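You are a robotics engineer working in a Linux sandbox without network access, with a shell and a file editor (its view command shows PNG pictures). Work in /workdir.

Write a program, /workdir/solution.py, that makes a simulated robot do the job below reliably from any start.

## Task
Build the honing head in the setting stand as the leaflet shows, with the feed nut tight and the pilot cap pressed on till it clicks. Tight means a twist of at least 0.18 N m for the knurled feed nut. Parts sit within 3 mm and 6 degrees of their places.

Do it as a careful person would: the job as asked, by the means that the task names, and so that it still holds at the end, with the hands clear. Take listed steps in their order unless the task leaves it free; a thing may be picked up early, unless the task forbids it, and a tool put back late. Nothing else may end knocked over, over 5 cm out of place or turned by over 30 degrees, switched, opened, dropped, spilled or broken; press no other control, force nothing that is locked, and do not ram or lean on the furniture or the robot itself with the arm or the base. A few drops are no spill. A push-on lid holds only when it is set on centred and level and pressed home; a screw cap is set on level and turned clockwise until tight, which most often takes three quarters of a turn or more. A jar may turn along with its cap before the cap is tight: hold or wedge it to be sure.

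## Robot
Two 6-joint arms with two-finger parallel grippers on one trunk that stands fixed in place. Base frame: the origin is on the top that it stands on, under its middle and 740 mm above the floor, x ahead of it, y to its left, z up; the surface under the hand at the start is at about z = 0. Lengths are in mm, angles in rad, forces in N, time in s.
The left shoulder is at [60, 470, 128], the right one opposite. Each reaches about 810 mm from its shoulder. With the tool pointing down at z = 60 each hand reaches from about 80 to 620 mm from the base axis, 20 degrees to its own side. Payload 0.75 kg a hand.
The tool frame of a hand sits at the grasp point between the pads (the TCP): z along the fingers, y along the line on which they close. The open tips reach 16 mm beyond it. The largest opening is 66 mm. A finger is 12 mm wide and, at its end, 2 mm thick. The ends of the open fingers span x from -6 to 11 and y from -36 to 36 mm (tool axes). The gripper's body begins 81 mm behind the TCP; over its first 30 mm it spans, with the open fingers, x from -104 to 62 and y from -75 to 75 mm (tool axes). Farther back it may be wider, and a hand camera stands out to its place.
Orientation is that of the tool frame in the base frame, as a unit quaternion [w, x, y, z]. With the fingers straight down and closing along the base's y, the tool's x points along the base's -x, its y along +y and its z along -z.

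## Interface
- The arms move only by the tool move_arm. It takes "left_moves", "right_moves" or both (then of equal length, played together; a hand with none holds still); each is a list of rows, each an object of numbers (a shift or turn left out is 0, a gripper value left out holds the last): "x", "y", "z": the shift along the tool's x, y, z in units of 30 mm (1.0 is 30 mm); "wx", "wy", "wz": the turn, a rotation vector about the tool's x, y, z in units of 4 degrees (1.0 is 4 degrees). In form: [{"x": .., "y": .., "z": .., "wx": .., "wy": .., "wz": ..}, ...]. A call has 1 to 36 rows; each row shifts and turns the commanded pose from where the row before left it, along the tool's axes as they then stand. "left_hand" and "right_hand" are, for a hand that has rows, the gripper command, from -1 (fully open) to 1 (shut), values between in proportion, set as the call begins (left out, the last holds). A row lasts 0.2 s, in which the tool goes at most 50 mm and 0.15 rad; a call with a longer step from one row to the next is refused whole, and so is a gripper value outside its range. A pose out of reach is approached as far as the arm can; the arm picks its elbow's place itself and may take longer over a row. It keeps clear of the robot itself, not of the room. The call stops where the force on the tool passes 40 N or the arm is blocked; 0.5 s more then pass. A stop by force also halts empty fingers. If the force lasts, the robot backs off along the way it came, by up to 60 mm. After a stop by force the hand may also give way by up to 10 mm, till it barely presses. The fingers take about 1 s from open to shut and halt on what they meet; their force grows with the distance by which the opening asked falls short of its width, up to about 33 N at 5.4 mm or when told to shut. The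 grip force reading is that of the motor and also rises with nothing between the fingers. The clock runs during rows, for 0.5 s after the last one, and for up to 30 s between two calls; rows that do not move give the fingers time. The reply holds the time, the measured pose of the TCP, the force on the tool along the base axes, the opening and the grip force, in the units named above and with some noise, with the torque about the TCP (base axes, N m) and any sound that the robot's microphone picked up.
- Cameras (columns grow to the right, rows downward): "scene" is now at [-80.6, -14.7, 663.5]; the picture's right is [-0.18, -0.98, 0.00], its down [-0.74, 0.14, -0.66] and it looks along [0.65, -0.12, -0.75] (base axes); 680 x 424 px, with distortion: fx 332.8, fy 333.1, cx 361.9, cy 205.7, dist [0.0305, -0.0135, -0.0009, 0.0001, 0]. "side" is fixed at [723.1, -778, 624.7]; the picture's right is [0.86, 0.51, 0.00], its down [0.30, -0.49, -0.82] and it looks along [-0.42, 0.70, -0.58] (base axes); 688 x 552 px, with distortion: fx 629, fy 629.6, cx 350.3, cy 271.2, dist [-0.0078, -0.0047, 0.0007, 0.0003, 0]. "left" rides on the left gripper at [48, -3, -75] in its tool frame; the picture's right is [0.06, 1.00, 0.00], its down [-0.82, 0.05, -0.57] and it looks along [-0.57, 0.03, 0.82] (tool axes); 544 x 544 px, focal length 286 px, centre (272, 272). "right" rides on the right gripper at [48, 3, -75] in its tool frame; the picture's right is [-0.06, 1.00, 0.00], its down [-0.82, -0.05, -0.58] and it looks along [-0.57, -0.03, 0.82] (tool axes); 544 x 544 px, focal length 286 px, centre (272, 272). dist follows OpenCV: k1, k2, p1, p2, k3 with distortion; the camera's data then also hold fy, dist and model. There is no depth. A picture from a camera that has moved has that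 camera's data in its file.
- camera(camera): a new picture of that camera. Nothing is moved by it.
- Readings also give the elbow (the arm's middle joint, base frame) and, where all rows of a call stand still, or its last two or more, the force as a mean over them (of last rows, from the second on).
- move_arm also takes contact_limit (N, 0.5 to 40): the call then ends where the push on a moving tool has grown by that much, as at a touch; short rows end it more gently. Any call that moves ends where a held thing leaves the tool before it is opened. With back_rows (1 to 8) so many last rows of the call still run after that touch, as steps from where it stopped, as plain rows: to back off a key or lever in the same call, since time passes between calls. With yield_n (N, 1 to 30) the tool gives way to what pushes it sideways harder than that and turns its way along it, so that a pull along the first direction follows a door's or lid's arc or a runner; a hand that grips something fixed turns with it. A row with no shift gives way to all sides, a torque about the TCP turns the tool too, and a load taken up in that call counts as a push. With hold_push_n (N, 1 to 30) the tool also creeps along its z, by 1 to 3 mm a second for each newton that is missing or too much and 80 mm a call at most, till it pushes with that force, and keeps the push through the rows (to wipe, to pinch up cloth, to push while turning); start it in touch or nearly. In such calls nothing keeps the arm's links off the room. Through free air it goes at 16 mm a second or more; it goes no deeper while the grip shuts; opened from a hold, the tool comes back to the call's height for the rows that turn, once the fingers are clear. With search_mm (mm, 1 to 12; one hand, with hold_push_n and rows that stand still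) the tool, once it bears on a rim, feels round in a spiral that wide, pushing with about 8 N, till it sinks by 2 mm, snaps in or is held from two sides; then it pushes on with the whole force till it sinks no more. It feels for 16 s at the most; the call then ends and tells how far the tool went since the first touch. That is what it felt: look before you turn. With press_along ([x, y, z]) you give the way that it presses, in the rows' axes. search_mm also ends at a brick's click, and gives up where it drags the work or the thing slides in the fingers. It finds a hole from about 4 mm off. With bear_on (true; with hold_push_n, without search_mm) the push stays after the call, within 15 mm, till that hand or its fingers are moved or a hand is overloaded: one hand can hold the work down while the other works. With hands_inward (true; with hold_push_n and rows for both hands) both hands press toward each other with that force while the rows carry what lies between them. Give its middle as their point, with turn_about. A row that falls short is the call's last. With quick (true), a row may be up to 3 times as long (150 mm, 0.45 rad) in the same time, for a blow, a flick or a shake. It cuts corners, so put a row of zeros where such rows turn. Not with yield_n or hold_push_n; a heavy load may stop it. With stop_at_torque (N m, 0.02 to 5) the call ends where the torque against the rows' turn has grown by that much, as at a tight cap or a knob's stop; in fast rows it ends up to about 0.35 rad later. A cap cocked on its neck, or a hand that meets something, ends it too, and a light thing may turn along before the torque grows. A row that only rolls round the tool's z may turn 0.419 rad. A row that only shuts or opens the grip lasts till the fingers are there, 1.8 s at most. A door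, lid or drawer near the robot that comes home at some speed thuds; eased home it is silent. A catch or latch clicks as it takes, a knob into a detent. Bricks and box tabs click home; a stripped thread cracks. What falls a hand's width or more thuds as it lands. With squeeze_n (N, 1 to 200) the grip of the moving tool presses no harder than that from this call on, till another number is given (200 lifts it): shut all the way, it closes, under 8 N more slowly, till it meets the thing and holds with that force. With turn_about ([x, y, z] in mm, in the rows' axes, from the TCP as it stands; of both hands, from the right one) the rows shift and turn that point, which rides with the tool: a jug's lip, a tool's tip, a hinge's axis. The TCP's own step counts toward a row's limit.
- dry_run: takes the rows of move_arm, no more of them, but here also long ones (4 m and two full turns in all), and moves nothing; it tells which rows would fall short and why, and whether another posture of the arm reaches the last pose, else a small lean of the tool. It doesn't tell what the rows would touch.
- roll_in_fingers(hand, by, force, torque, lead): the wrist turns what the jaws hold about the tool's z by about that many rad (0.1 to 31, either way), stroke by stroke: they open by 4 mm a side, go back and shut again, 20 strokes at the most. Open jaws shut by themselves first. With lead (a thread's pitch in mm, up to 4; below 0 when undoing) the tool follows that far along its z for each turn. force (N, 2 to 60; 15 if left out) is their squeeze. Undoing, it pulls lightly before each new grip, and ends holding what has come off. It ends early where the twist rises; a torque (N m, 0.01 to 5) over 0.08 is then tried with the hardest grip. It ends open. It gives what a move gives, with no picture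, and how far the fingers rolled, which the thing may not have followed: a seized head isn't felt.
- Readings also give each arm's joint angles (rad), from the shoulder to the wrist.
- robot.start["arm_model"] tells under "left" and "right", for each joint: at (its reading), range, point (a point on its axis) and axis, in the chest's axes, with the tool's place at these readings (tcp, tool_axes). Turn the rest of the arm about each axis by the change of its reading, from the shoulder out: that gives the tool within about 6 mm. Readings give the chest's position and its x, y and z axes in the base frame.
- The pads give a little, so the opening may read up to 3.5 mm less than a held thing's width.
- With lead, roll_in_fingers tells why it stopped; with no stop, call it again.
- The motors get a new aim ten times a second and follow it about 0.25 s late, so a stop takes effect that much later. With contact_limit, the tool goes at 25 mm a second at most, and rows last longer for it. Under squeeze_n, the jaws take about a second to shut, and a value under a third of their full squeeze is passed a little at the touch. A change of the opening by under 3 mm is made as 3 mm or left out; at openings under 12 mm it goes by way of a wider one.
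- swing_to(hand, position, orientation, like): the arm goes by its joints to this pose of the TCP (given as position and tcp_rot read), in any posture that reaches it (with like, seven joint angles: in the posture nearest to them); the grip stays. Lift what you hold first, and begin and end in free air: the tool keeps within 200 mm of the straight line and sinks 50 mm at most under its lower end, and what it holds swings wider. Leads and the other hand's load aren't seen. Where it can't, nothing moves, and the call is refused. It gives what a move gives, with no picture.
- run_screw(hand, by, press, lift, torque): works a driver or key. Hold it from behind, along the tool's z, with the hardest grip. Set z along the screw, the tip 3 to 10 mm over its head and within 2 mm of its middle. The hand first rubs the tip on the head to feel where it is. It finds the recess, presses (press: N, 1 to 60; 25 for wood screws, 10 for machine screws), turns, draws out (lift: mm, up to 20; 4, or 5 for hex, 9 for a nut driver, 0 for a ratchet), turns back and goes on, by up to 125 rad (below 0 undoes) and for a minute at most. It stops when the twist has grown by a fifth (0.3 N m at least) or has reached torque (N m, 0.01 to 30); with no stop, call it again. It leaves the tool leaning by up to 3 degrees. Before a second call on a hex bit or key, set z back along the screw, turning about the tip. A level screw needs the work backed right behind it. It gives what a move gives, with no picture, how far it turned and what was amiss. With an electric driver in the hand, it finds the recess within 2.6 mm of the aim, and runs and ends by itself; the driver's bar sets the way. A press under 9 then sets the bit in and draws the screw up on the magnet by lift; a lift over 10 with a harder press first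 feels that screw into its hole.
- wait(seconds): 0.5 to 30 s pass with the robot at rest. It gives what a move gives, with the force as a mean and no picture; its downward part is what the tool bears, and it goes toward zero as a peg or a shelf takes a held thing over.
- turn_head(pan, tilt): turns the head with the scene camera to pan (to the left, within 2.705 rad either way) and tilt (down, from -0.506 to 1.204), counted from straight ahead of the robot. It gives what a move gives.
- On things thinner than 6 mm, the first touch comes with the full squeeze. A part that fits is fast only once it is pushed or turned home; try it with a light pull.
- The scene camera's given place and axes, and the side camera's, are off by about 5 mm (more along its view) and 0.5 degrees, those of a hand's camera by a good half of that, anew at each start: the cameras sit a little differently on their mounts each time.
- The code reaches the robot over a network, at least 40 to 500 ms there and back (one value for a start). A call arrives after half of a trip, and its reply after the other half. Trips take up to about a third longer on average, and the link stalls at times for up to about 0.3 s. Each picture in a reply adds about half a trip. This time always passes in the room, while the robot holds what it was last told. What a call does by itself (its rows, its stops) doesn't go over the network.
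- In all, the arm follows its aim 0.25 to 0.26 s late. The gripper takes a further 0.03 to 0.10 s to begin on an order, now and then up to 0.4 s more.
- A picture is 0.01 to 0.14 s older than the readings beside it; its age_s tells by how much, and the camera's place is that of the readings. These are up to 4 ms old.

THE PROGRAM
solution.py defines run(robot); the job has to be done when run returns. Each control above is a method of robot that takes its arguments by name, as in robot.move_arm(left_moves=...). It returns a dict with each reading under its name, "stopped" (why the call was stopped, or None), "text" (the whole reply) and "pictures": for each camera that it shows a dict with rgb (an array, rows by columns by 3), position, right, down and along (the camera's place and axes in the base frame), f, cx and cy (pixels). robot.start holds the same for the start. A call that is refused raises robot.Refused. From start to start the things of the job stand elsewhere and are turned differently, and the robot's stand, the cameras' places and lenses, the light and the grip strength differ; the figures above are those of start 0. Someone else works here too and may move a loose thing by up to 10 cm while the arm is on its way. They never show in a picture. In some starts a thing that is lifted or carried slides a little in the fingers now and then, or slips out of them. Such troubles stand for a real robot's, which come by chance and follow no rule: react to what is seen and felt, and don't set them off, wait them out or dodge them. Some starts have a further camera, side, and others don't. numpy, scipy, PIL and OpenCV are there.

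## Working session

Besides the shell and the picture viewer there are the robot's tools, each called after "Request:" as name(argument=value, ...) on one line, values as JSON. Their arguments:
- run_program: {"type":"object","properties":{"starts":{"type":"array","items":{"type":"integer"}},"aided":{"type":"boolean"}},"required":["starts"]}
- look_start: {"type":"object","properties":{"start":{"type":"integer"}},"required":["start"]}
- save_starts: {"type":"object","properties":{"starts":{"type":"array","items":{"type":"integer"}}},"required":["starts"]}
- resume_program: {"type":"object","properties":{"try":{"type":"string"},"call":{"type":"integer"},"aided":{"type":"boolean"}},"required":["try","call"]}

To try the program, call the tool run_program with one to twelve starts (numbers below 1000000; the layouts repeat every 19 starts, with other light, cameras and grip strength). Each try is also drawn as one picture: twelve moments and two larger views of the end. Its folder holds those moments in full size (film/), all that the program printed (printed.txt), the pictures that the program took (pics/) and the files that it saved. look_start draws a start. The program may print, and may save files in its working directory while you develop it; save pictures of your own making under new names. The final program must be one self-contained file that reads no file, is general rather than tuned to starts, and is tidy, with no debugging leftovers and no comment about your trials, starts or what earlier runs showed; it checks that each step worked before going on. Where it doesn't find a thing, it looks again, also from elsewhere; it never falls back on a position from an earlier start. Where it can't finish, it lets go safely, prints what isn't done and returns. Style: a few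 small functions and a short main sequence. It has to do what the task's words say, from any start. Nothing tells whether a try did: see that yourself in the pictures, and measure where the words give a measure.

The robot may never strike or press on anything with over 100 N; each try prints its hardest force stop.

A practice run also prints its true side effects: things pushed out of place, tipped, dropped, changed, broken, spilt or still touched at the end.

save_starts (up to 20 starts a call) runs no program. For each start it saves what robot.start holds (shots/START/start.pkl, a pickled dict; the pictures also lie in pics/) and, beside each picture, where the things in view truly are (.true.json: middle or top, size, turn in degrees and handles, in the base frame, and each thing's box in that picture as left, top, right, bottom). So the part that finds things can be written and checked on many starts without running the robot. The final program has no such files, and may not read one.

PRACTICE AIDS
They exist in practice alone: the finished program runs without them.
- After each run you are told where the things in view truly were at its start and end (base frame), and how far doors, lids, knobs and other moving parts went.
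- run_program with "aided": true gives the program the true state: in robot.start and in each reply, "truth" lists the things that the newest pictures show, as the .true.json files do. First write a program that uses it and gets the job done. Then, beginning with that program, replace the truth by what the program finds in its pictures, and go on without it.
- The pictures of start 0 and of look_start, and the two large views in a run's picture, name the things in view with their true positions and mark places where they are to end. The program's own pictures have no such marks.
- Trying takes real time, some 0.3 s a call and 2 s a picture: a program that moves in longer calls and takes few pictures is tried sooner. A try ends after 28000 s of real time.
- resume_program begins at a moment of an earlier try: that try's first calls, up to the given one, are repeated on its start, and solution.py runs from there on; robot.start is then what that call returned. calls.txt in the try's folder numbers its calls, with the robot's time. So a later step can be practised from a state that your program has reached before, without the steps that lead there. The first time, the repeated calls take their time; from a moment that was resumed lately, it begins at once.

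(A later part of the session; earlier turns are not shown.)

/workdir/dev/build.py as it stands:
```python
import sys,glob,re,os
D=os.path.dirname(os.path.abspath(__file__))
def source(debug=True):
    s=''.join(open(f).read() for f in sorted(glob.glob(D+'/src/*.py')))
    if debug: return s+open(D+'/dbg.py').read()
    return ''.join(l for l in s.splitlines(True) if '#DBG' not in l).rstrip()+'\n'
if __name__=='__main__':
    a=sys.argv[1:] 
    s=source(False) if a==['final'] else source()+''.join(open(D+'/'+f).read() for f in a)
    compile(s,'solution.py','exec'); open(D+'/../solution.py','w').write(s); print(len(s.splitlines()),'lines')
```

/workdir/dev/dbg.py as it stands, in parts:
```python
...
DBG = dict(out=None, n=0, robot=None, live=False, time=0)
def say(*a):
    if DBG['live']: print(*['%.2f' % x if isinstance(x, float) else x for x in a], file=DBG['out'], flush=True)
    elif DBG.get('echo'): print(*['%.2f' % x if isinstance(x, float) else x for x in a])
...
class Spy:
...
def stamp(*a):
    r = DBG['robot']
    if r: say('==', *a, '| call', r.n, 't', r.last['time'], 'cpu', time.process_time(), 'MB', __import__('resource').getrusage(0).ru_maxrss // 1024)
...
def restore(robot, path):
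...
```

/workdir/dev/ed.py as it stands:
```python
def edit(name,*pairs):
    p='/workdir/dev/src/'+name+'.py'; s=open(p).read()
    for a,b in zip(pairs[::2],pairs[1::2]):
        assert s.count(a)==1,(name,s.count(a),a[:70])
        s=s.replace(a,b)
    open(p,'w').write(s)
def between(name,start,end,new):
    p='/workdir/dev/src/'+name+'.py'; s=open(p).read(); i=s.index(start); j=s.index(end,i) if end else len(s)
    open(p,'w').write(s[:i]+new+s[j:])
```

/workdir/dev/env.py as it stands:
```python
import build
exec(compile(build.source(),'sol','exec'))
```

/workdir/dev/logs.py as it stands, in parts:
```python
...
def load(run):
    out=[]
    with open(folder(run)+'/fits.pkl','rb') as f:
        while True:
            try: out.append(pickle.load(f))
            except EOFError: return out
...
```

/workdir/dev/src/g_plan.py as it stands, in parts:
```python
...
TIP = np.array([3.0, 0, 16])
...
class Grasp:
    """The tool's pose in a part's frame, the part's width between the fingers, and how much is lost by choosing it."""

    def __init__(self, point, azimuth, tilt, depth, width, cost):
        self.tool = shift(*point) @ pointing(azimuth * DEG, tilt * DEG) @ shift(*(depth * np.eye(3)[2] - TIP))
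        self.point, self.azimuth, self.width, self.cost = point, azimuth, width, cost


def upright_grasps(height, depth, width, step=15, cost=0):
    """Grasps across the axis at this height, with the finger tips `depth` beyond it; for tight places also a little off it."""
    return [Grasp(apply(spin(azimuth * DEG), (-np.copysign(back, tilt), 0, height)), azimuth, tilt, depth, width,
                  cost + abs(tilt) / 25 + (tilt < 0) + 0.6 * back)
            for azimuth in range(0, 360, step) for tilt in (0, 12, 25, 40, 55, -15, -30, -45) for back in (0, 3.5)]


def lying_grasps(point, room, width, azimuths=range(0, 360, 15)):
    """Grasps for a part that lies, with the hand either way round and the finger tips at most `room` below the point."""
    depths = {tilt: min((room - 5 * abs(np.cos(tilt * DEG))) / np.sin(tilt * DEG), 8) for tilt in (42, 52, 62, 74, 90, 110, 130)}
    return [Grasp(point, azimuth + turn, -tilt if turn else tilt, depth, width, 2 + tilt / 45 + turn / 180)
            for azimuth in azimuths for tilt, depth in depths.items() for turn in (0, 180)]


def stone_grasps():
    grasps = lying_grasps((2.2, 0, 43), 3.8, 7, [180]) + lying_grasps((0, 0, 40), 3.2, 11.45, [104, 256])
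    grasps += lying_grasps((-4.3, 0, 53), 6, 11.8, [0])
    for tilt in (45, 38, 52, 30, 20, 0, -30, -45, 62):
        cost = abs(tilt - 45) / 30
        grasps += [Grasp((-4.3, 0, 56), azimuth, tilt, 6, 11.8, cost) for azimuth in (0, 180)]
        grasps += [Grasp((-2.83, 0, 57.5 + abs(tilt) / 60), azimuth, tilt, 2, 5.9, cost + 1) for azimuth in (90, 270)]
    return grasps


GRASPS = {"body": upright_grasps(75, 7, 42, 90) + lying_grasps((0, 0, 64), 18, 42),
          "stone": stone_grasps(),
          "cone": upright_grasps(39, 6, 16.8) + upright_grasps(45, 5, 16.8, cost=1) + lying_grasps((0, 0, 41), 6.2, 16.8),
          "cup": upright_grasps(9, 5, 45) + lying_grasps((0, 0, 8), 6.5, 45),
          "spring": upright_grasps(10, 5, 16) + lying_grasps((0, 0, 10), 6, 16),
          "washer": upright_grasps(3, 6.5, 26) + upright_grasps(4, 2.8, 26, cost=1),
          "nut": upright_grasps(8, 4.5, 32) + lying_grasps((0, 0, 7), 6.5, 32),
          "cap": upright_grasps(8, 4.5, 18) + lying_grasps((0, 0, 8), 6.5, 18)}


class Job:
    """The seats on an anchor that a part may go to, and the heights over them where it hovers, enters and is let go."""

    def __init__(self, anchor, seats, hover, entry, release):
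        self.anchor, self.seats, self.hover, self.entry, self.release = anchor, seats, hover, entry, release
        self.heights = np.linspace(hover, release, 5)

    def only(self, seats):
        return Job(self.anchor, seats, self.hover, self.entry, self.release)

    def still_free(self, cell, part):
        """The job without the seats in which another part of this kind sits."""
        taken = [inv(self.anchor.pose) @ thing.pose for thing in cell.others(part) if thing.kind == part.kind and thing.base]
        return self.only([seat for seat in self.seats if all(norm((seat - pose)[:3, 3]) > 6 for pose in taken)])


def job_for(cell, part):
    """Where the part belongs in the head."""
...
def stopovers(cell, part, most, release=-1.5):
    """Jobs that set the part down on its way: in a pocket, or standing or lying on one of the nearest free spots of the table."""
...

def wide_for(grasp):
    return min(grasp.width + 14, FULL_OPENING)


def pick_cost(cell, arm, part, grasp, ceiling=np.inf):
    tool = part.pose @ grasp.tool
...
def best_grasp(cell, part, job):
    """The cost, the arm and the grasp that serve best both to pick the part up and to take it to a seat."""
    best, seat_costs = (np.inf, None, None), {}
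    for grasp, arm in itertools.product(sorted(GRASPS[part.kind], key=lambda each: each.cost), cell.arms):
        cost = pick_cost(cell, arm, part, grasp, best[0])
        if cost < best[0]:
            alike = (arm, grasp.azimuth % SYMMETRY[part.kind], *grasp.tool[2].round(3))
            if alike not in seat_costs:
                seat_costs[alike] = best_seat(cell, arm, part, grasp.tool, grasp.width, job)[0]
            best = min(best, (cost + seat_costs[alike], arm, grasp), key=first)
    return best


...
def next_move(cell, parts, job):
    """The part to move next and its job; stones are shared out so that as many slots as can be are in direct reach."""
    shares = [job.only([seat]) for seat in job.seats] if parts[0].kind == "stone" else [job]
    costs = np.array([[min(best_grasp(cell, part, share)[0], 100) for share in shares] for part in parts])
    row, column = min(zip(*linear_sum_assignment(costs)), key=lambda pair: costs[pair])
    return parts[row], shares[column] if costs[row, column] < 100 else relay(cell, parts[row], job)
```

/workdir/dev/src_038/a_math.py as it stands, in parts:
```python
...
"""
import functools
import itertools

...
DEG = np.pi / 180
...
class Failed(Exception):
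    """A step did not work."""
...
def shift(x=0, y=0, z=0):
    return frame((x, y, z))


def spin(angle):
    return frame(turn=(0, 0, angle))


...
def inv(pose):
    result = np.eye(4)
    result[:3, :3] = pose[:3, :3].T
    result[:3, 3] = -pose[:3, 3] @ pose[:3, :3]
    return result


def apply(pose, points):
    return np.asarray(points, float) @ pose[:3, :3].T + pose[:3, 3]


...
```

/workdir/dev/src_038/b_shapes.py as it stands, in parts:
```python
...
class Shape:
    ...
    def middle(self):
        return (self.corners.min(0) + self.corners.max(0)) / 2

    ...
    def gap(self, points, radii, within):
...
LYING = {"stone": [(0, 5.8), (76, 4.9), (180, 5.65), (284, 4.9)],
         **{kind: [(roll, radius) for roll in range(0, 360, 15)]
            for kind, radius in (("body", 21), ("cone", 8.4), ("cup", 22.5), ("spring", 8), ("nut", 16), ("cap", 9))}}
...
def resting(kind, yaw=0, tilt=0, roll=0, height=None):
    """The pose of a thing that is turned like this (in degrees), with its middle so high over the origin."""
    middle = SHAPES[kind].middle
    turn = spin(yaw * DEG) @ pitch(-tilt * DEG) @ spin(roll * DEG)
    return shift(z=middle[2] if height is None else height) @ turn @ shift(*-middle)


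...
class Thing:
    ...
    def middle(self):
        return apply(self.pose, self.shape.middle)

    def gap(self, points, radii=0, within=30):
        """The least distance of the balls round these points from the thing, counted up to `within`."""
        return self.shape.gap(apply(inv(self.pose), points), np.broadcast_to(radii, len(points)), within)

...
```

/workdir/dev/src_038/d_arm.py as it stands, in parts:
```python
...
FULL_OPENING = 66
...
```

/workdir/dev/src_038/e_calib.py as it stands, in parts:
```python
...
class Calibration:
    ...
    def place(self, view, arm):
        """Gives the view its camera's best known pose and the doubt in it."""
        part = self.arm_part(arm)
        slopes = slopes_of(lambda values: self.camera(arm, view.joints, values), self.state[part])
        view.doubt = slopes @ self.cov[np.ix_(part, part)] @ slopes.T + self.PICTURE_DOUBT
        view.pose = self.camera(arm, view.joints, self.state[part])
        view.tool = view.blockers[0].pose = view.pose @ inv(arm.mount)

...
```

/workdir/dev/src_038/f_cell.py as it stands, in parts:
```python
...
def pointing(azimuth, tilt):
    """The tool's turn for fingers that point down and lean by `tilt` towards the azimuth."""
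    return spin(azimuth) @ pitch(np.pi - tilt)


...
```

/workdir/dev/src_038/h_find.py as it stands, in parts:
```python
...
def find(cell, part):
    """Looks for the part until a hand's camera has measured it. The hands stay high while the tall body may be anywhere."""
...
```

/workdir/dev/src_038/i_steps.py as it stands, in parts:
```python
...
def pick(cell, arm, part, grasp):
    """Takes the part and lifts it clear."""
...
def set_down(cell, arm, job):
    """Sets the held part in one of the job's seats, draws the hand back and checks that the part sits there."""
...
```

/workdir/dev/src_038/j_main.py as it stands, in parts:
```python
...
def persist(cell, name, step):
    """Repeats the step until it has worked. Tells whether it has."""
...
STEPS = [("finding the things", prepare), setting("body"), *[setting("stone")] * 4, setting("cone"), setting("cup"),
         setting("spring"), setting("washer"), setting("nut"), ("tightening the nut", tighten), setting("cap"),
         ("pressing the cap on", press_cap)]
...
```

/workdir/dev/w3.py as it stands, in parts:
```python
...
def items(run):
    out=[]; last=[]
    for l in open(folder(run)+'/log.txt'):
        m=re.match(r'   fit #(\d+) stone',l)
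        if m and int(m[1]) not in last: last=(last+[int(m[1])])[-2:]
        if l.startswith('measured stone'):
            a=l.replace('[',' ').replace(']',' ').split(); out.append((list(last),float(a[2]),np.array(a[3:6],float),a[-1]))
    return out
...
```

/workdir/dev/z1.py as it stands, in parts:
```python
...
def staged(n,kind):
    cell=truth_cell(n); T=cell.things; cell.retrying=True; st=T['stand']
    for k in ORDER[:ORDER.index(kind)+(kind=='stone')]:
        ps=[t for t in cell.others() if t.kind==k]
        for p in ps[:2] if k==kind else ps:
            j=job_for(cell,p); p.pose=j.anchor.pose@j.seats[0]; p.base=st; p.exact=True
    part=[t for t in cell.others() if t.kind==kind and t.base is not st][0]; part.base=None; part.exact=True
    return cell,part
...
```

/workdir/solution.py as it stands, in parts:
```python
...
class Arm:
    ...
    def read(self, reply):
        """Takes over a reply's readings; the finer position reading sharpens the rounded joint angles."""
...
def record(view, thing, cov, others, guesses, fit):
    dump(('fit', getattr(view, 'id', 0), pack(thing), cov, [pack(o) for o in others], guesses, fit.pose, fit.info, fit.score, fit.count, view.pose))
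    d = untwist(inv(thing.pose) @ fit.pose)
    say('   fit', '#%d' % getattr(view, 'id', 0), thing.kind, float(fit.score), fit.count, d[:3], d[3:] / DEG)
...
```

```bash
cd /workdir/dev; python3 - <<'E'
from ed import *
edit('g_plan','''    def __init__(self, point, azimuth, tilt, depth, width, cost):
        self.tool = shift(*point) @ pointing(azimuth * DEG, tilt * DEG) @ shift(*(depth * np.eye(3)[2] - TIP))
''','''    def __init__(self, point, azimuth, tilt, depth, width, cost, roll=0):
        self.tool = shift(*point) @ pointing(azimuth * DEG, tilt * DEG) @ spin(roll * DEG) @ shift(*(0, 0, depth) - TIP)
''')
edit('g_plan','''def stone_grasps():''','''def endwise_grasps(length):
    """Grasps on both ends, to move a part that lies too close to something to be taken by its sides."""
    return [Grasp((0, 0, length / 2), azimuth, 90, 4, length, 8, roll) for azimuth in range(0, 360, 15) for roll in (90, -90)]


def stone_grasps():''')
E
cat > z2.py <<'E'
from z1 import *
import env
bad=pickle.load(open('bad_1.pkl','rb'))+pickle.load(open('bad_2.pkl','rb'))
G0={k:list(v) for k,v in GRASPS.items()}; W=wide_for
for n,kind,pose in bad:
    cell,part=staged(n,kind); part.pose=pose; rel=inv(cell.things['stand'].pose)@pose
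    s='L%d %s %s ax%s gap %.1f:'%(n,kind,apply(rel,part.shape.middle).round(),rel[:3,2].round(2),cell.things['stand'].gap(apply(pose,part.shape.points)))
    def best(gs): return min([pick_cost(cell,a,part,g) for g in gs for a in cell.arms]+[np.inf])
    s+=' now %.0f'%best(G0[kind])
    if kind in('cone','spring','cap'): s+=' end %.0f'%best(endwise_grasps(2*part.shape.middle[2]))
    if kind=='cone': s+=' mid %.0f'%best(lying_grasps((0,0,22),6.2,16.8))
    if kind=='stone': s+=' mid %.0f'%best([g for z in(25,10) for g in lying_grasps((2.2,0,z),3.8,7,[180])+lying_grasps((0,0,z),3.2,11.45,[104,256])+lying_grasps((-4.3,0,z),6,11.8,[0])])
    env.wide_for=lambda g:g.width+7; s+=' tight %.0f'%best(G0[kind]); env.wide_for=W
    print(s,flush=True)
E
OMP_NUM_THREADS=1 python3 z2.py
```

```text
L1 cone [ 39. -85.   8.] ax[ 0.75 -0.66  0.  ] gap 3.8: now inf end inf mid 7 tight 14
L6 cone [ 75. -36.   8.] ax[-0.52 -0.85  0.  ] gap 5.0: now inf end 10 mid inf tight 11
L17 cone [-80.  73.   8.] ax[-0.97  0.23  0.  ] gap 8.3: now inf end inf mid inf tight inf
L0 cone [ -8. -69.   8.] ax[-1.    0.01  0.  ] gap 0.5: now inf end 11 mid inf tight inf
L1 cone [-57. -54.   8.] ax[-0.31  0.95  0.  ] gap 6.5: now inf end 10 mid inf tight 16
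L17 spring [-61. -13.   8.] ax[ 0.29 -0.96  0.  ] gap 1.1: now inf end 13 tight inf
L1 spring [-18.  50.   9.] ax[0. 0. 1.] gap 0.9: now inf end inf tight inf
L6 spring [38. 73.  8.] ax[0.99 0.1  0.  ] gap 4.3: now inf end 10 tight inf
L2 cap [-63.   9.   9.] ax[ 0. -1.  0.] gap 3.8: now inf end inf tight 15
L17 cap [-60.  16.   9.] ax[ 0.07 -1.    0.  ] gap 0.5: now inf end inf tight inf
L17 washer [-69.  28.   3.] ax[0. 0. 1.] gap 5.8: now inf tight 14
L17 stone [-47.  70.   6.] ax[ 0.99 -0.13  0.  ] gap 0.2: now inf mid inf tight inf
```

```bash
cd /workdir/dev; python3 - <<'E'
from ed import *
edit('g_plan','''    """The tool's pose in a part's frame, the part's width between the fingers, and how much is lost by choosing it."""
''','''    """The tool's pose in a part's frame, the part's width, the fingers' opening round it, and what is lost by choosing it."""
''')
edit('g_plan','''        self.point, self.azimuth, self.width, self.cost = point, azimuth, width, cost
''','''        self.point, self.azimuth, self.cost = point, azimuth, cost
        self.width, self.opening = width, min(width + 14, FULL_OPENING)

    def narrowed(self):
        """The same grasp with the fingers opened less, for a tight place."""
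        grasp = copy.copy(self)
        grasp.opening, grasp.cost = self.width + 7, self.cost + 4
        return grasp
''')
edit('a_math','import functools\n','import copy\nimport functools\n')
between('g_plan','GRASPS = {"body"','class Job:','''GRASPS = {"body": upright_grasps(75, 7, 42, 90) + lying_grasps((0, 0, 64), 18, 42),
          "stone": stone_grasps(),
          "cone": upright_grasps(39, 6, 16.8) + upright_grasps(45, 5, 16.8, cost=1) + lying_grasps((0, 0, 41), 6.2, 16.8)
          + lying_grasps((0, 0, 24), 6.2, 16.8) + endwise_grasps(50),
          "cup": upright_grasps(9, 5, 45) + lying_grasps((0, 0, 8), 6.5, 45),
          "spring": upright_grasps(10, 5, 16) + lying_grasps((0, 0, 10), 6, 16) + endwise_grasps(18),
          "washer": upright_grasps(3, 6.5, 26) + upright_grasps(4, 2.8, 26, cost=1),
          "nut": upright_grasps(8, 4.5, 32) + lying_grasps((0, 0, 7), 6.5, 32),
          "cap": upright_grasps(8, 4.5, 18) + lying_grasps((0, 0, 8), 6.5, 18) + endwise_grasps(18)}


''')
edit('g_plan','''def wide_for(grasp):
    return min(grasp.width + 14, FULL_OPENING)


''','')
edit('g_plan','''    best, seat_costs = (np.inf, None, None), {}
    for grasp, arm in itertools.product(sorted(GRASPS[part.kind], key=lambda each: each.cost), cell.arms):
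''','''    best, seat_costs = (np.inf, None, None), {}
    grasps = GRASPS[part.kind] + [grasp.narrowed() for grasp in GRASPS[part.kind] if not part.base]
    for grasp, arm in itertools.product(sorted(grasps, key=lambda each: each.cost), cell.arms):
''')
E
sed -i 's/wide_for(grasp)/grasp.opening/g' src/*.py; grep -n "wide_for" src/*.py; sed -n '/^class Grasp/,/^class Job/p' src/g_plan.py | tail -22; cat > z3.py <<'E'
from z1 import *
bad=pickle.load(open('bad_1.pkl','rb'))+pickle.load(open('bad_2.pkl','rb'))
for n,kind,pose in bad[int(sys.argv[1])::2]:
    cell,part=staged(n,kind); part.pose=pose; t0=time.process_time()
    try:
        p,job=next_move(cell,[part],job_for(cell,part)); c,a,g=best_grasp(cell,p,job); s='%.0f %s w%.0f o%.0f pt%s'%(c,job.anchor.kind,g.width,g.opening,g.point)
    except Failed: s='FAIL'
    print(n,kind,s,'cpu %.0f'%(time.process_time()-t0),flush=True)
E
export OMP_NUM_THREADS=1; python3 z3.py 0 & python3 z3.py 1; wait
```

```text
def stone_grasps():
    grasps = lying_grasps((2.2, 0, 43), 3.8, 7, [180]) + lying_grasps((0, 0, 40), 3.2, 11.45, [104, 256])
    grasps += lying_grasps((-4.3, 0, 53), 6, 11.8, [0])
    for tilt in (45, 38, 52, 30, 20, 0, -30, -45, 62):
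        cost = abs(tilt - 45) / 30
        grasps += [Grasp((-4.3, 0, 56), azimuth, tilt, 6, 11.8, cost) for azimuth in (0, 180)]
        grasps += [Grasp((-2.83, 0, 57.5 + abs(tilt) / 60), azimuth, tilt, 2, 5.9, cost + 1) for azimuth in (90, 270)]
    return grasps


GRASPS = {"body": upright_grasps(75, 7, 42, 90) + lying_grasps((0, 0, 64), 18, 42),
          "stone": stone_grasps(),
          "cone": upright_grasps(39, 6, 16.8) + upright_grasps(45, 5, 16.8, cost=1) + lying_grasps((0, 0, 41), 6.2, 16.8)
          + lying_grasps((0, 0, 24), 6.2, 16.8) + endwise_grasps(50),
          "cup": upright_grasps(9, 5, 45) + lying_grasps((0, 0, 8), 6.5, 45),
          "spring": upright_grasps(10, 5, 16) + lying_grasps((0, 0, 10), 6, 16) + endwise_grasps(18),
          "washer": upright_grasps(3, 6.5, 26) + upright_grasps(4, 2.8, 26, cost=1),
          "nut": upright_grasps(8, 4.5, 32) + lying_grasps((0, 0, 7), 6.5, 32),
          "cap": upright_grasps(8, 4.5, 18) + lying_grasps((0, 0, 8), 6.5, 18) + endwise_grasps(18)}


class Job:
1 cone 19 body w17 o24 pt[-1.75  3.03 45.  ] cpu 3
17 cone FAIL cpu 77
1 cone 21 body w17 o24 pt[ 0.91  3.38 45.  ] cpu 4
6 cone 15 robot w17 o24 pt[-2.47 -2.47 39.  ] cpu 96
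0 cone 12 robot w50 o64 pt(0, 0, 25.0) cpu 109
1 spring FAIL cpu 129
2 cap 23 body w18 o25 pt[-0.  -3.5  8. ] cpu 1
17 washer 18 body w26 o33 pt[0. 0. 4.] cpu 11
17 spring 14 robot w18 o32 pt(0, 0, 9.0) cpu 55
6 spring 13 robot w18 o32 pt(0, 0, 9.0) cpu 51
17 cap FAIL cpu 24
17 stone FAIL cpu 9
```

```bash
cd /workdir/dev; cat > x10.py <<'E'

def run(robot):
    import glob
    CASES = [('038_start139/cp_*_cup.pkl', 'spring', 8), ('038_start187/cp_*_stone.pkl', 'cone', 6), ('038_start142/cp_*_nut.pkl', 'cap', 12)]
    path, kind, a = min(((sorted(glob.glob('/workdir/runs/' + p))[-1], k, a) for p, k, a in CASES),
                     key=lambda c: abs(pickle.load(open(c[0], 'rb'))['last']['time'] - robot.start['time']))
    DBG['limit'] = 2500
    robot = Spy(robot); cell = restore(robot, path); part = cell.things[kind]
    def move(stops):
        find(cell, part)
        for stop in stops:
            cost, arm, grasp = best_grasp(cell, part, stop)
            if cost < 30:
                say('grasp', kind, arm.side, float(cost), grasp.width, grasp.opening); pick(cell, arm, part, grasp); set_down(cell, arm, stop); stamp('moved'); return
        raise Failed('none')
    move(s for s in stopovers(cell, part, 8) if abs(s.seats[0][2, 2]) < 0.1)
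    keep = GRASPS[kind]; GRASPS[kind] = endwise_grasps(2 * part.shape.middle[2]); r = LYING[kind][0][1]
    move(Job(cell.things['robot'], [cell.things['stand'].pose @ shift(x, -62.5 - r) @ resting(kind, yaw, 90, *rest) for rest in LYING[kind] for yaw in (0, 180)], 40, 10, -1.5) for x in (0, -20, 20))
    GRASPS[kind] = keep
    persist(cell, *STEPS[a])
E
python3 build.py x10.py; ls ../runs/038_start139/cp_*_cup.pkl ../runs/038_start187/cp_*_stone.pkl ../runs/038_start142/cp_*_nut.pkl
```

```text
2078 lines
../runs/038_start139/cp_266_cup.pkl
../runs/038_start142/cp_470_nut.pkl
../runs/038_start142/cp_550_nut.pkl
../runs/038_start187/cp_094_stone.pkl
../runs/038_start187/cp_128_stone.pkl
../runs/038_start187/cp_163_stone.pkl
../runs/038_start187/cp_202_stone.pkl
```

Request:
resume_program(try="038_start139", call=266, aided=true)

```text
start 139: the program crashed; ended at 740 s after 145 calls; force stops 0; side effects: head spring is still touched; picture: runs/039_start139/film.png
truly, at the start (base frame, mm): head body middle [200.0, 167.0, 78.0], turned 166.0 degrees; honing stone middle [290.0, 215.0, 37.0], turned 180.0 degrees; honing stone middle [290.0, 165.0, 37.0], turned 180.0 degrees; honing stone middle [290.0, 115.0, 37.0], turned 180.0 degrees; honing stone middle [290.0, 65.0, 37.0], turned 180.0 degrees; expander cone middle [361.0, -22.0, 25.0], turned 8.0 degrees; retaining cup middle [325.0, -194.0, 8.0], turned 35.0 degrees; feed spring middle [469.0, -240.0, 9.0], turned -51.0 degrees; thrust washer middle [400.0, -400.0, 21.0], turned -90.0 degrees; knurled feed nut middle [256.0, -269.0, 7.0], turned -27.0 degrees; pilot cap middle [349.0, -487.0, 9.0], turned 98.0 degrees; leaflet middle [639.0, 19.0, 133.0], turned -96.0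 degrees
truly, at the end (base frame, mm): head body middle [320.0, -100.0, 94.0], turned 180.0 degrees; honing stone middle [320.0, -117.0, 79.0], turned -90.0 degrees; honing stone middle [320.0, -82.0, 79.0], turned 90.0 degrees; honing stone middle [303.0, -100.0, 79.0], turned -180.0 degrees; honing stone middle [337.0, -100.0, 79.0], turned 0.0 degrees; expander cone middle [320.0, -100.0, 95.0], turned 7.0 degrees; retaining cup middle [320.0, -101.0, 108.0], turned -55.0 degrees; feed spring middle [318.0, -170.0, 36.0], turned -44.0 degrees; thrust washer middle [400.0, -400.0, 21.0], turned -90.0 degrees; knurled feed nut middle [256.0, -269.0, 7.0], turned -27.0 degrees; pilot cap middle [349.0, -487.0, 9.0], turned 98.0 degrees; leaflet middle [639.0, 19.0, 133.0], turned -96.0 degrees
Traceback (most recent call last):
  File "solution.py", line 2076, in run
    move(Job(cell.things['robot'], [cell.things['stand'].pose @ shift(x, -62.5 - r) @ resting(kind, yaw, 90, *rest) for rest in LYING[kind] for yaw in (0, 180)], 40, 10, -1.5) for x in (0, -20, 20))
    ~~~~^^^^^^^^^^^^^^^^^^^^^^^^^^^^^^^^^^^^^^^^^^^^^^^^^^^^^^^^^^^^^^^^^^^^^^^^^^^^^^^^^^^^^^^^^^^^^^^^^^^^^^^^^^^^^^^^^^^^^^^^^^^^^^^^^^^^^^^^^^^^^^^^^^^^^^^^^^^^^^^^^^^^^^^^^^^^^^^^^^^^^^^^^^^^^^
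  File "solution.py", line 2072, in move
    say('grasp', kind, arm.side, float(cost), grasp.width, grasp.opening); pick(cell, arm, part, grasp); set_down(cell, arm, stop); stamp('moved'); return
                                                                                                         ~~~~~~~~^^^^^^^^^^^^^^^^^
  File "solution.py", line 1784, in set_down
    seat = insert(cell, arm, job)
  File "solution.py", line 1769, in insert
    raise Failed("it does not go in")
<run_path>.Failed: it does not go in
```

Request:
resume_program(try="038_start187", call=202, aided=true)

```text
start 187: the program ran to its end; ended at 726 s after 184 calls; force stops 0; side effects: none; picture: runs/040_start187/film.png
truly, at the start (base frame, mm): head body middle [433.0, 20.0, 78.0], turned 67.0 degrees; honing stone middle [240.0, 265.0, 37.0], turned 180.0 degrees; honing stone middle [240.0, 215.0, 37.0], turned 180.0 degrees; honing stone middle [240.0, 165.0, 37.0], turned 180.0 degrees; honing stone middle [240.0, 115.0, 37.0], turned 180.0 degrees; expander cone middle [267.0, -346.0, 25.0], turned 142.0 degrees; retaining cup middle [243.0, -151.0, 8.0], turned 123.0 degrees; feed spring middle [178.0, -56.0, 9.0], turned 172.0 degrees; thrust washer middle [353.0, -334.0, 16.0], turned -94.0 degrees; knurled feed nut middle [207.0, -243.0, 7.0], turned 16.0 degrees; pilot cap middle [398.0, -227.0, 9.0], turned -76.0 degrees; leaflet middle [595.0, -31.0, 133.0], turned -93.0 degrees
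truly, at the end (base frame, mm): head body middle [270.0, -50.0, 94.0], turned 0.0 degrees; honing stone middle [287.0, -50.0, 79.0], turned 0.0 degrees; honing stone middle [270.0, -67.0, 79.0], turned -90.0 degrees; honing stone middle [252.0, -50.0, 79.0], turned -178.0 degrees; honing stone middle [270.0, -32.0, 79.0], turned 90.0 degrees; expander cone middle [270.0, -50.0, 95.0], turned 77.0 degrees; retaining cup middle [244.0, -154.0, 8.0], turned 121.0 degrees; feed spring middle [178.0, -56.0, 9.0], turned 172.0 degrees; thrust washer middle [353.0, -334.0, 16.0], turned -94.0 degrees; knurled feed nut middle [207.0, -243.0, 7.0], turned 16.0 degrees; pilot cap middle [398.0, -227.0, 9.0], turned -76.0 degrees; leaflet middle [595.0, -31.0, 133.0], turned -93.0 degrees
setting in the cone: stopped in row 7 (right hand): the held thing left the tool; the commanded pose is now the measured one
```

Request:
resume_program(try="038_start142", call=550, aided=true)

```text
start 142: the program ran to its end; ended at 1083 s after 147 calls; force stops 0; side effects: none; picture: runs/041_start142/film.png
truly, at the start (base frame, mm): head body middle [278.0, -75.0, 78.0], turned -53.0 degrees; honing stone middle [340.0, 215.0, 37.0], turned 180.0 degrees; honing stone middle [340.0, 165.0, 37.0], turned 180.0 degrees; honing stone middle [340.0, 115.0, 37.0], turned 180.0 degrees; honing stone middle [340.0, 65.0, 37.0], turned 180.0 degrees; expander cone middle [336.0, -444.0, 25.0], turned 16.0 degrees; retaining cup middle [451.0, -70.0, 8.0], turned 14.0 degrees; feed spring middle [288.0, -148.0, 9.0], turned -79.0 degrees; thrust washer middle [450.0, -400.0, 21.0], turned -90.0 degrees; knurled feed nut middle [510.0, -255.0, 7.0], turned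 -22.0 degrees; pilot cap middle [280.0, -418.0, 9.0], turned 64.0 degrees; leaflet middle [666.0, -153.0, 133.0], turned -89.0 degrees
truly, at the end (base frame, mm): head body middle [370.0, -100.0, 94.0], turned -2.0 degrees; honing stone middle [370.0, -118.0, 79.0], turned -92.0 degrees; honing stone middle [387.0, -101.0, 79.0], turned -2.0 degrees; honing stone middle [371.0, -83.0, 79.0], turned 88.0 degrees; honing stone middle [352.0, -99.0, 79.0], turned 178.0 degrees; expander cone middle [370.0, -100.0, 95.0], turned 74.0 degrees; retaining cup middle [370.0, -101.0, 108.0], turned 67.0 degrees; feed spring middle [369.0, -100.0, 129.0], turned -111.0 degrees; thrust washer middle [369.0, -100.0, 141.0], turned -63.0 degrees; knurled feed nut middle [370.0, -100.0, 151.0], turned -72.0 degrees; pilot cap middle [370.0, -100.0, 173.0], turned 149.0 degrees; leaflet middle [666.0, -153.0, 133.0], turned -89.0 degrees
```

```bash
cd /workdir/dev; G() { grep -v "   fit\|glide\|travel\|sight\|stance\|^spotted\|^mount\|== trouble\|   roll\|   press\|hindrance\|confirm" ../runs/$1/log.txt | sed 's/ cpu.*//' | cut -c1-130 | awk -v p="$2" -v m=$3 '$0~p{f=1} f{print; n++} n>m{exit}'; }; G 039_start139 "== moved" 16; echo; G 040_start187 "== moved" 60 | grep -v "lower\|TRUTH [^c]\|TRUTH cup"; echo; G 041_start142 "== moved" 50 | grep -v "lower\|TRUTH"
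```

```text
== moved | call 299 t 599.20
measured spring 0.69 [ 451.26 -150.58    8.01] [ 0.87 -0.49 -0.  ] None
   TRUTH spring [([447.0, -157.0, 8.0], 148.0, 90)]
grasp spring right 14.33 18.00 32.00
   grip 32.00 31.70 0.00
   TRUTH spring [([447.0, -157.0, 8.0], 148.0, 90)]
   grip 0 14.80 24.90
   SLIPPED [ 2.23  4.57 -0.29  0.02  0.09  1.34] 0.30 0.41
== spring picked | call 317 t 631.10
   TRUTH spring [([448.0, -159.0, 60.0], 147.0, 90)]
   TRUTH spring [([319.0, -168.0, 20.0], -54.0, 77)]
   lower 13.00 14.28 [-0.24  0.05] [-0.8, -0.6, 4.5]
   lower 9.00 13.35 [0.9  0.42] [-1.1, -3.3, 10.5]
   lower 5.00 12.49 [1.77 0.85] [-5.8, -9.0, 20.1]
   lower 1.00 12.53 [1.95 0.83] [-7.6, -12.3, 34.9]
== BLOCKED | call 331 t 652.10
   TRUTH spring [([322.0, -167.0, 20.0], -46.0, 74)]

== moved | call 241 t 439.40
measured cone 0.89 [ 253.53 -346.02    8.4 ] [ 0. -1.  0.] None
   TRUTH cone [([247.0, -345.0, 8.0], 180.0, 90)]
grasp cone right 12.10 50.00 64.00
   grip 64.00 63.40 0.10
   TRUTH cone [([247.0, -345.0, 8.0], 180.0, 90)]
   grip 0 49.80 33.10
== cone picked | call 258 t 467.30
   TRUTH cone [([245.0, -345.0, 60.0], -179.0, 90)]
   TRUTH cone [([252.0, -119.0, 23.0], 91.0, 90)]
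   grip 59.80 59.70 0.20
== moved | call 278 t 492.40
measured spring 0.78 [183.3  -56.07   8.94] [-0. -0.  1.] None
measured cup 0.90 [ 248.93 -153.      8.05] [-0. -0.  1.] None
measured cone 0.74 [ 257.15 -121.75    8.42] [-1.   -0.01 -0.  ] None
   TRUTH cone [([251.0, -121.0, 8.0], 90.0, 90)]
grasp cone right 11.26 [ 0.    0.26 -0.97] 50 to robot
   grip 64 63.70 0.10
   TRUTH cone [([251.0, -121.0, 8.0], 90.0, 90)]
   grip 0 49.50 32.90
   SLIPPED [ 1.73 -6.01  0.11 -0.72 -0.16 -2.16] 0.26 0.66
== cone picked | call 301 t 556.00
   TRUTH cone [([252.0, -121.0, 58.0], 89.0, 89)]
   >> 302 move_arm stopped in row 7 (right hand): the held thing left the tool; the commanded pose is now the measured one
== TROUBLE stopped in row 7 (right hand): the held thing left the tool; the commanded pose is now the measured one | call 302 t 55
   grip 26.80 26.70 0.10
   grip 0 0.00 26.10
   grip 10.00 9.90 0.00
   TRUTH cone [([244.0, -122.0, 8.0], -78.0, 90)]
measured cone 0.69 [ 250.22 -122.36    8.42] [-0.98 -0.21 -0.  ] None
   TRUTH cone [([244.0, -122.0, 8.0], -78.0, 90)]
grasp cone right 15.42 [-0.1   0.49 -0.87] 50 to robot
   grip 64 64.40 0.20
   TRUTH cone [([244.0, -122.0, 8.0], -78.0, 90)]
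   grip 0 49.80 32.50
== cone picked | call 324 t 627.80
   TRUTH cone [([240.0, -122.0, 59.0], -77.0, 90)]
   TRUTH cone [([144.0, -150.0, 24.0], -89.0, 90)]
   grip 59.80 59.70 0.10
== again | call 339 t 647.50
   grip 36.70 37.00 0.20
   grip 69.70 65.70 0.10
measured cone 0.87 [ 149.83 -154.92    8.41] [-1.  0. -0.] None
   TRUTH cone [([144.0, -155.0, 8.0], -90.0, 90)]
grasp cone right 6.53 [ 0.57 -0.   -0.82] 16.80 to body

== moved | call 584 t 901.00
measured cap 0.75 [ 298.32 -399.23    8.98] [-0.49 -0.87 -0.  ] None
grasp cap right 12.11 18.00 32.00
   grip 32.00 32.00 0.00
   grip 0 17.30 32.90
== cap picked | call 604 t 929.10
   grip 27.30 27.20 0.10
== moved | call 619 t 945.60
measured cap 0.77 [ 375.93 -171.76    9.  ] [-1.   -0.02  0.  ] None
grasp cap right 11.54 [-0.01  0.5  -0.87] 18 to robot
   grip 32 32.30 0.10
   grip 0 17.30 33.00
== cap picked | call 638 t 1004.60
   grip 27.30 27.20 0.00
== again | call 653 t 1022.00
measured cap 0.78 [ 254.72 -146.52    9.  ] [-0.86  0.51 -0.  ] None
grasp cap left 4.82 [ 0.49 -0.29 -0.82] 18 to body
   grip 32 32.00 0.10
   grip 0 17.00 33.20
== cap picked | call 673 t 1057.00
```

```bash
cd /workdir/dev; python3 - <<'E'
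from ed import *
edit('g_plan','lying_grasps((0, 0, 10), 6, 16) + endwise_grasps(18)','lying_grasps((0, 0, 10), 6, 16) + endwise_grasps(17)')
E
cp -r src src_042; python3 build.py final; cat > chk.py <<'E'
import ast,re,collections
s=open('/workdir/solution.py').read(); t=ast.parse(s)
print([w for w in ('DBG','say(','truth','stamp','checkpoint','open(','pickle','Spy','TODO','aided','keep_picture','record(') if w in s], max(map(len,s.splitlines())))
uses=collections.Counter([n.id for n in ast.walk(t) if isinstance(n,ast.Name) and isinstance(n.ctx,ast.Load)]+[n.attr for n in ast.walk(t) if isinstance(n,ast.Attribute) and isinstance(n.ctx,ast.Load)])
defs=[n.name for n in ast.walk(t) if isinstance(n,(ast.FunctionDef,ast.ClassDef))]+[n.id for n in ast.walk(t) if isinstance(n,ast.Name) and isinstance(n.ctx,ast.Store)]+[n.attr for n in ast.walk(t) if isinstance(n,ast.Attribute) and isinstance(n.ctx,ast.Store)]+[a.asname or a.name for n in ast.walk(t) if isinstance(n,(ast.Import,ast.ImportFrom)) for a in n.names]
print('unused',sorted({d for d in defs if not uses[d]}))
import builtins
names={n.id for n in ast.walk(t) if isinstance(n,ast.Name) and isinstance(n.ctx,ast.Load)}; known=set(defs)|{n.arg for n in ast.walk(t) if isinstance(n,ast.arg)}|set(dir(builtins))|{n.name for n in ast.walk(t) if isinstance(n,ast.ExceptHandler)}
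print('undefined',names-known)
print('longest',sorted([(n.end_lineno-n.lineno+1,n.name) for n in ast.walk(t) if isinstance(n,ast.FunctionDef)])[-6:])
E
python3 chk.py; grep -n "#" ../solution.py | grep -v "# ----" | head; python3 build.py
```

```text
1959 lines
[] 130
unused ['_', '__init__', 'run']
undefined set()
longest [(18, 'lower'), (18, 'relay'), (19, 'contrast'), (19, 'find_fixtures'), (21, 'seeds'), (32, 'sight')]
2058 lines
```

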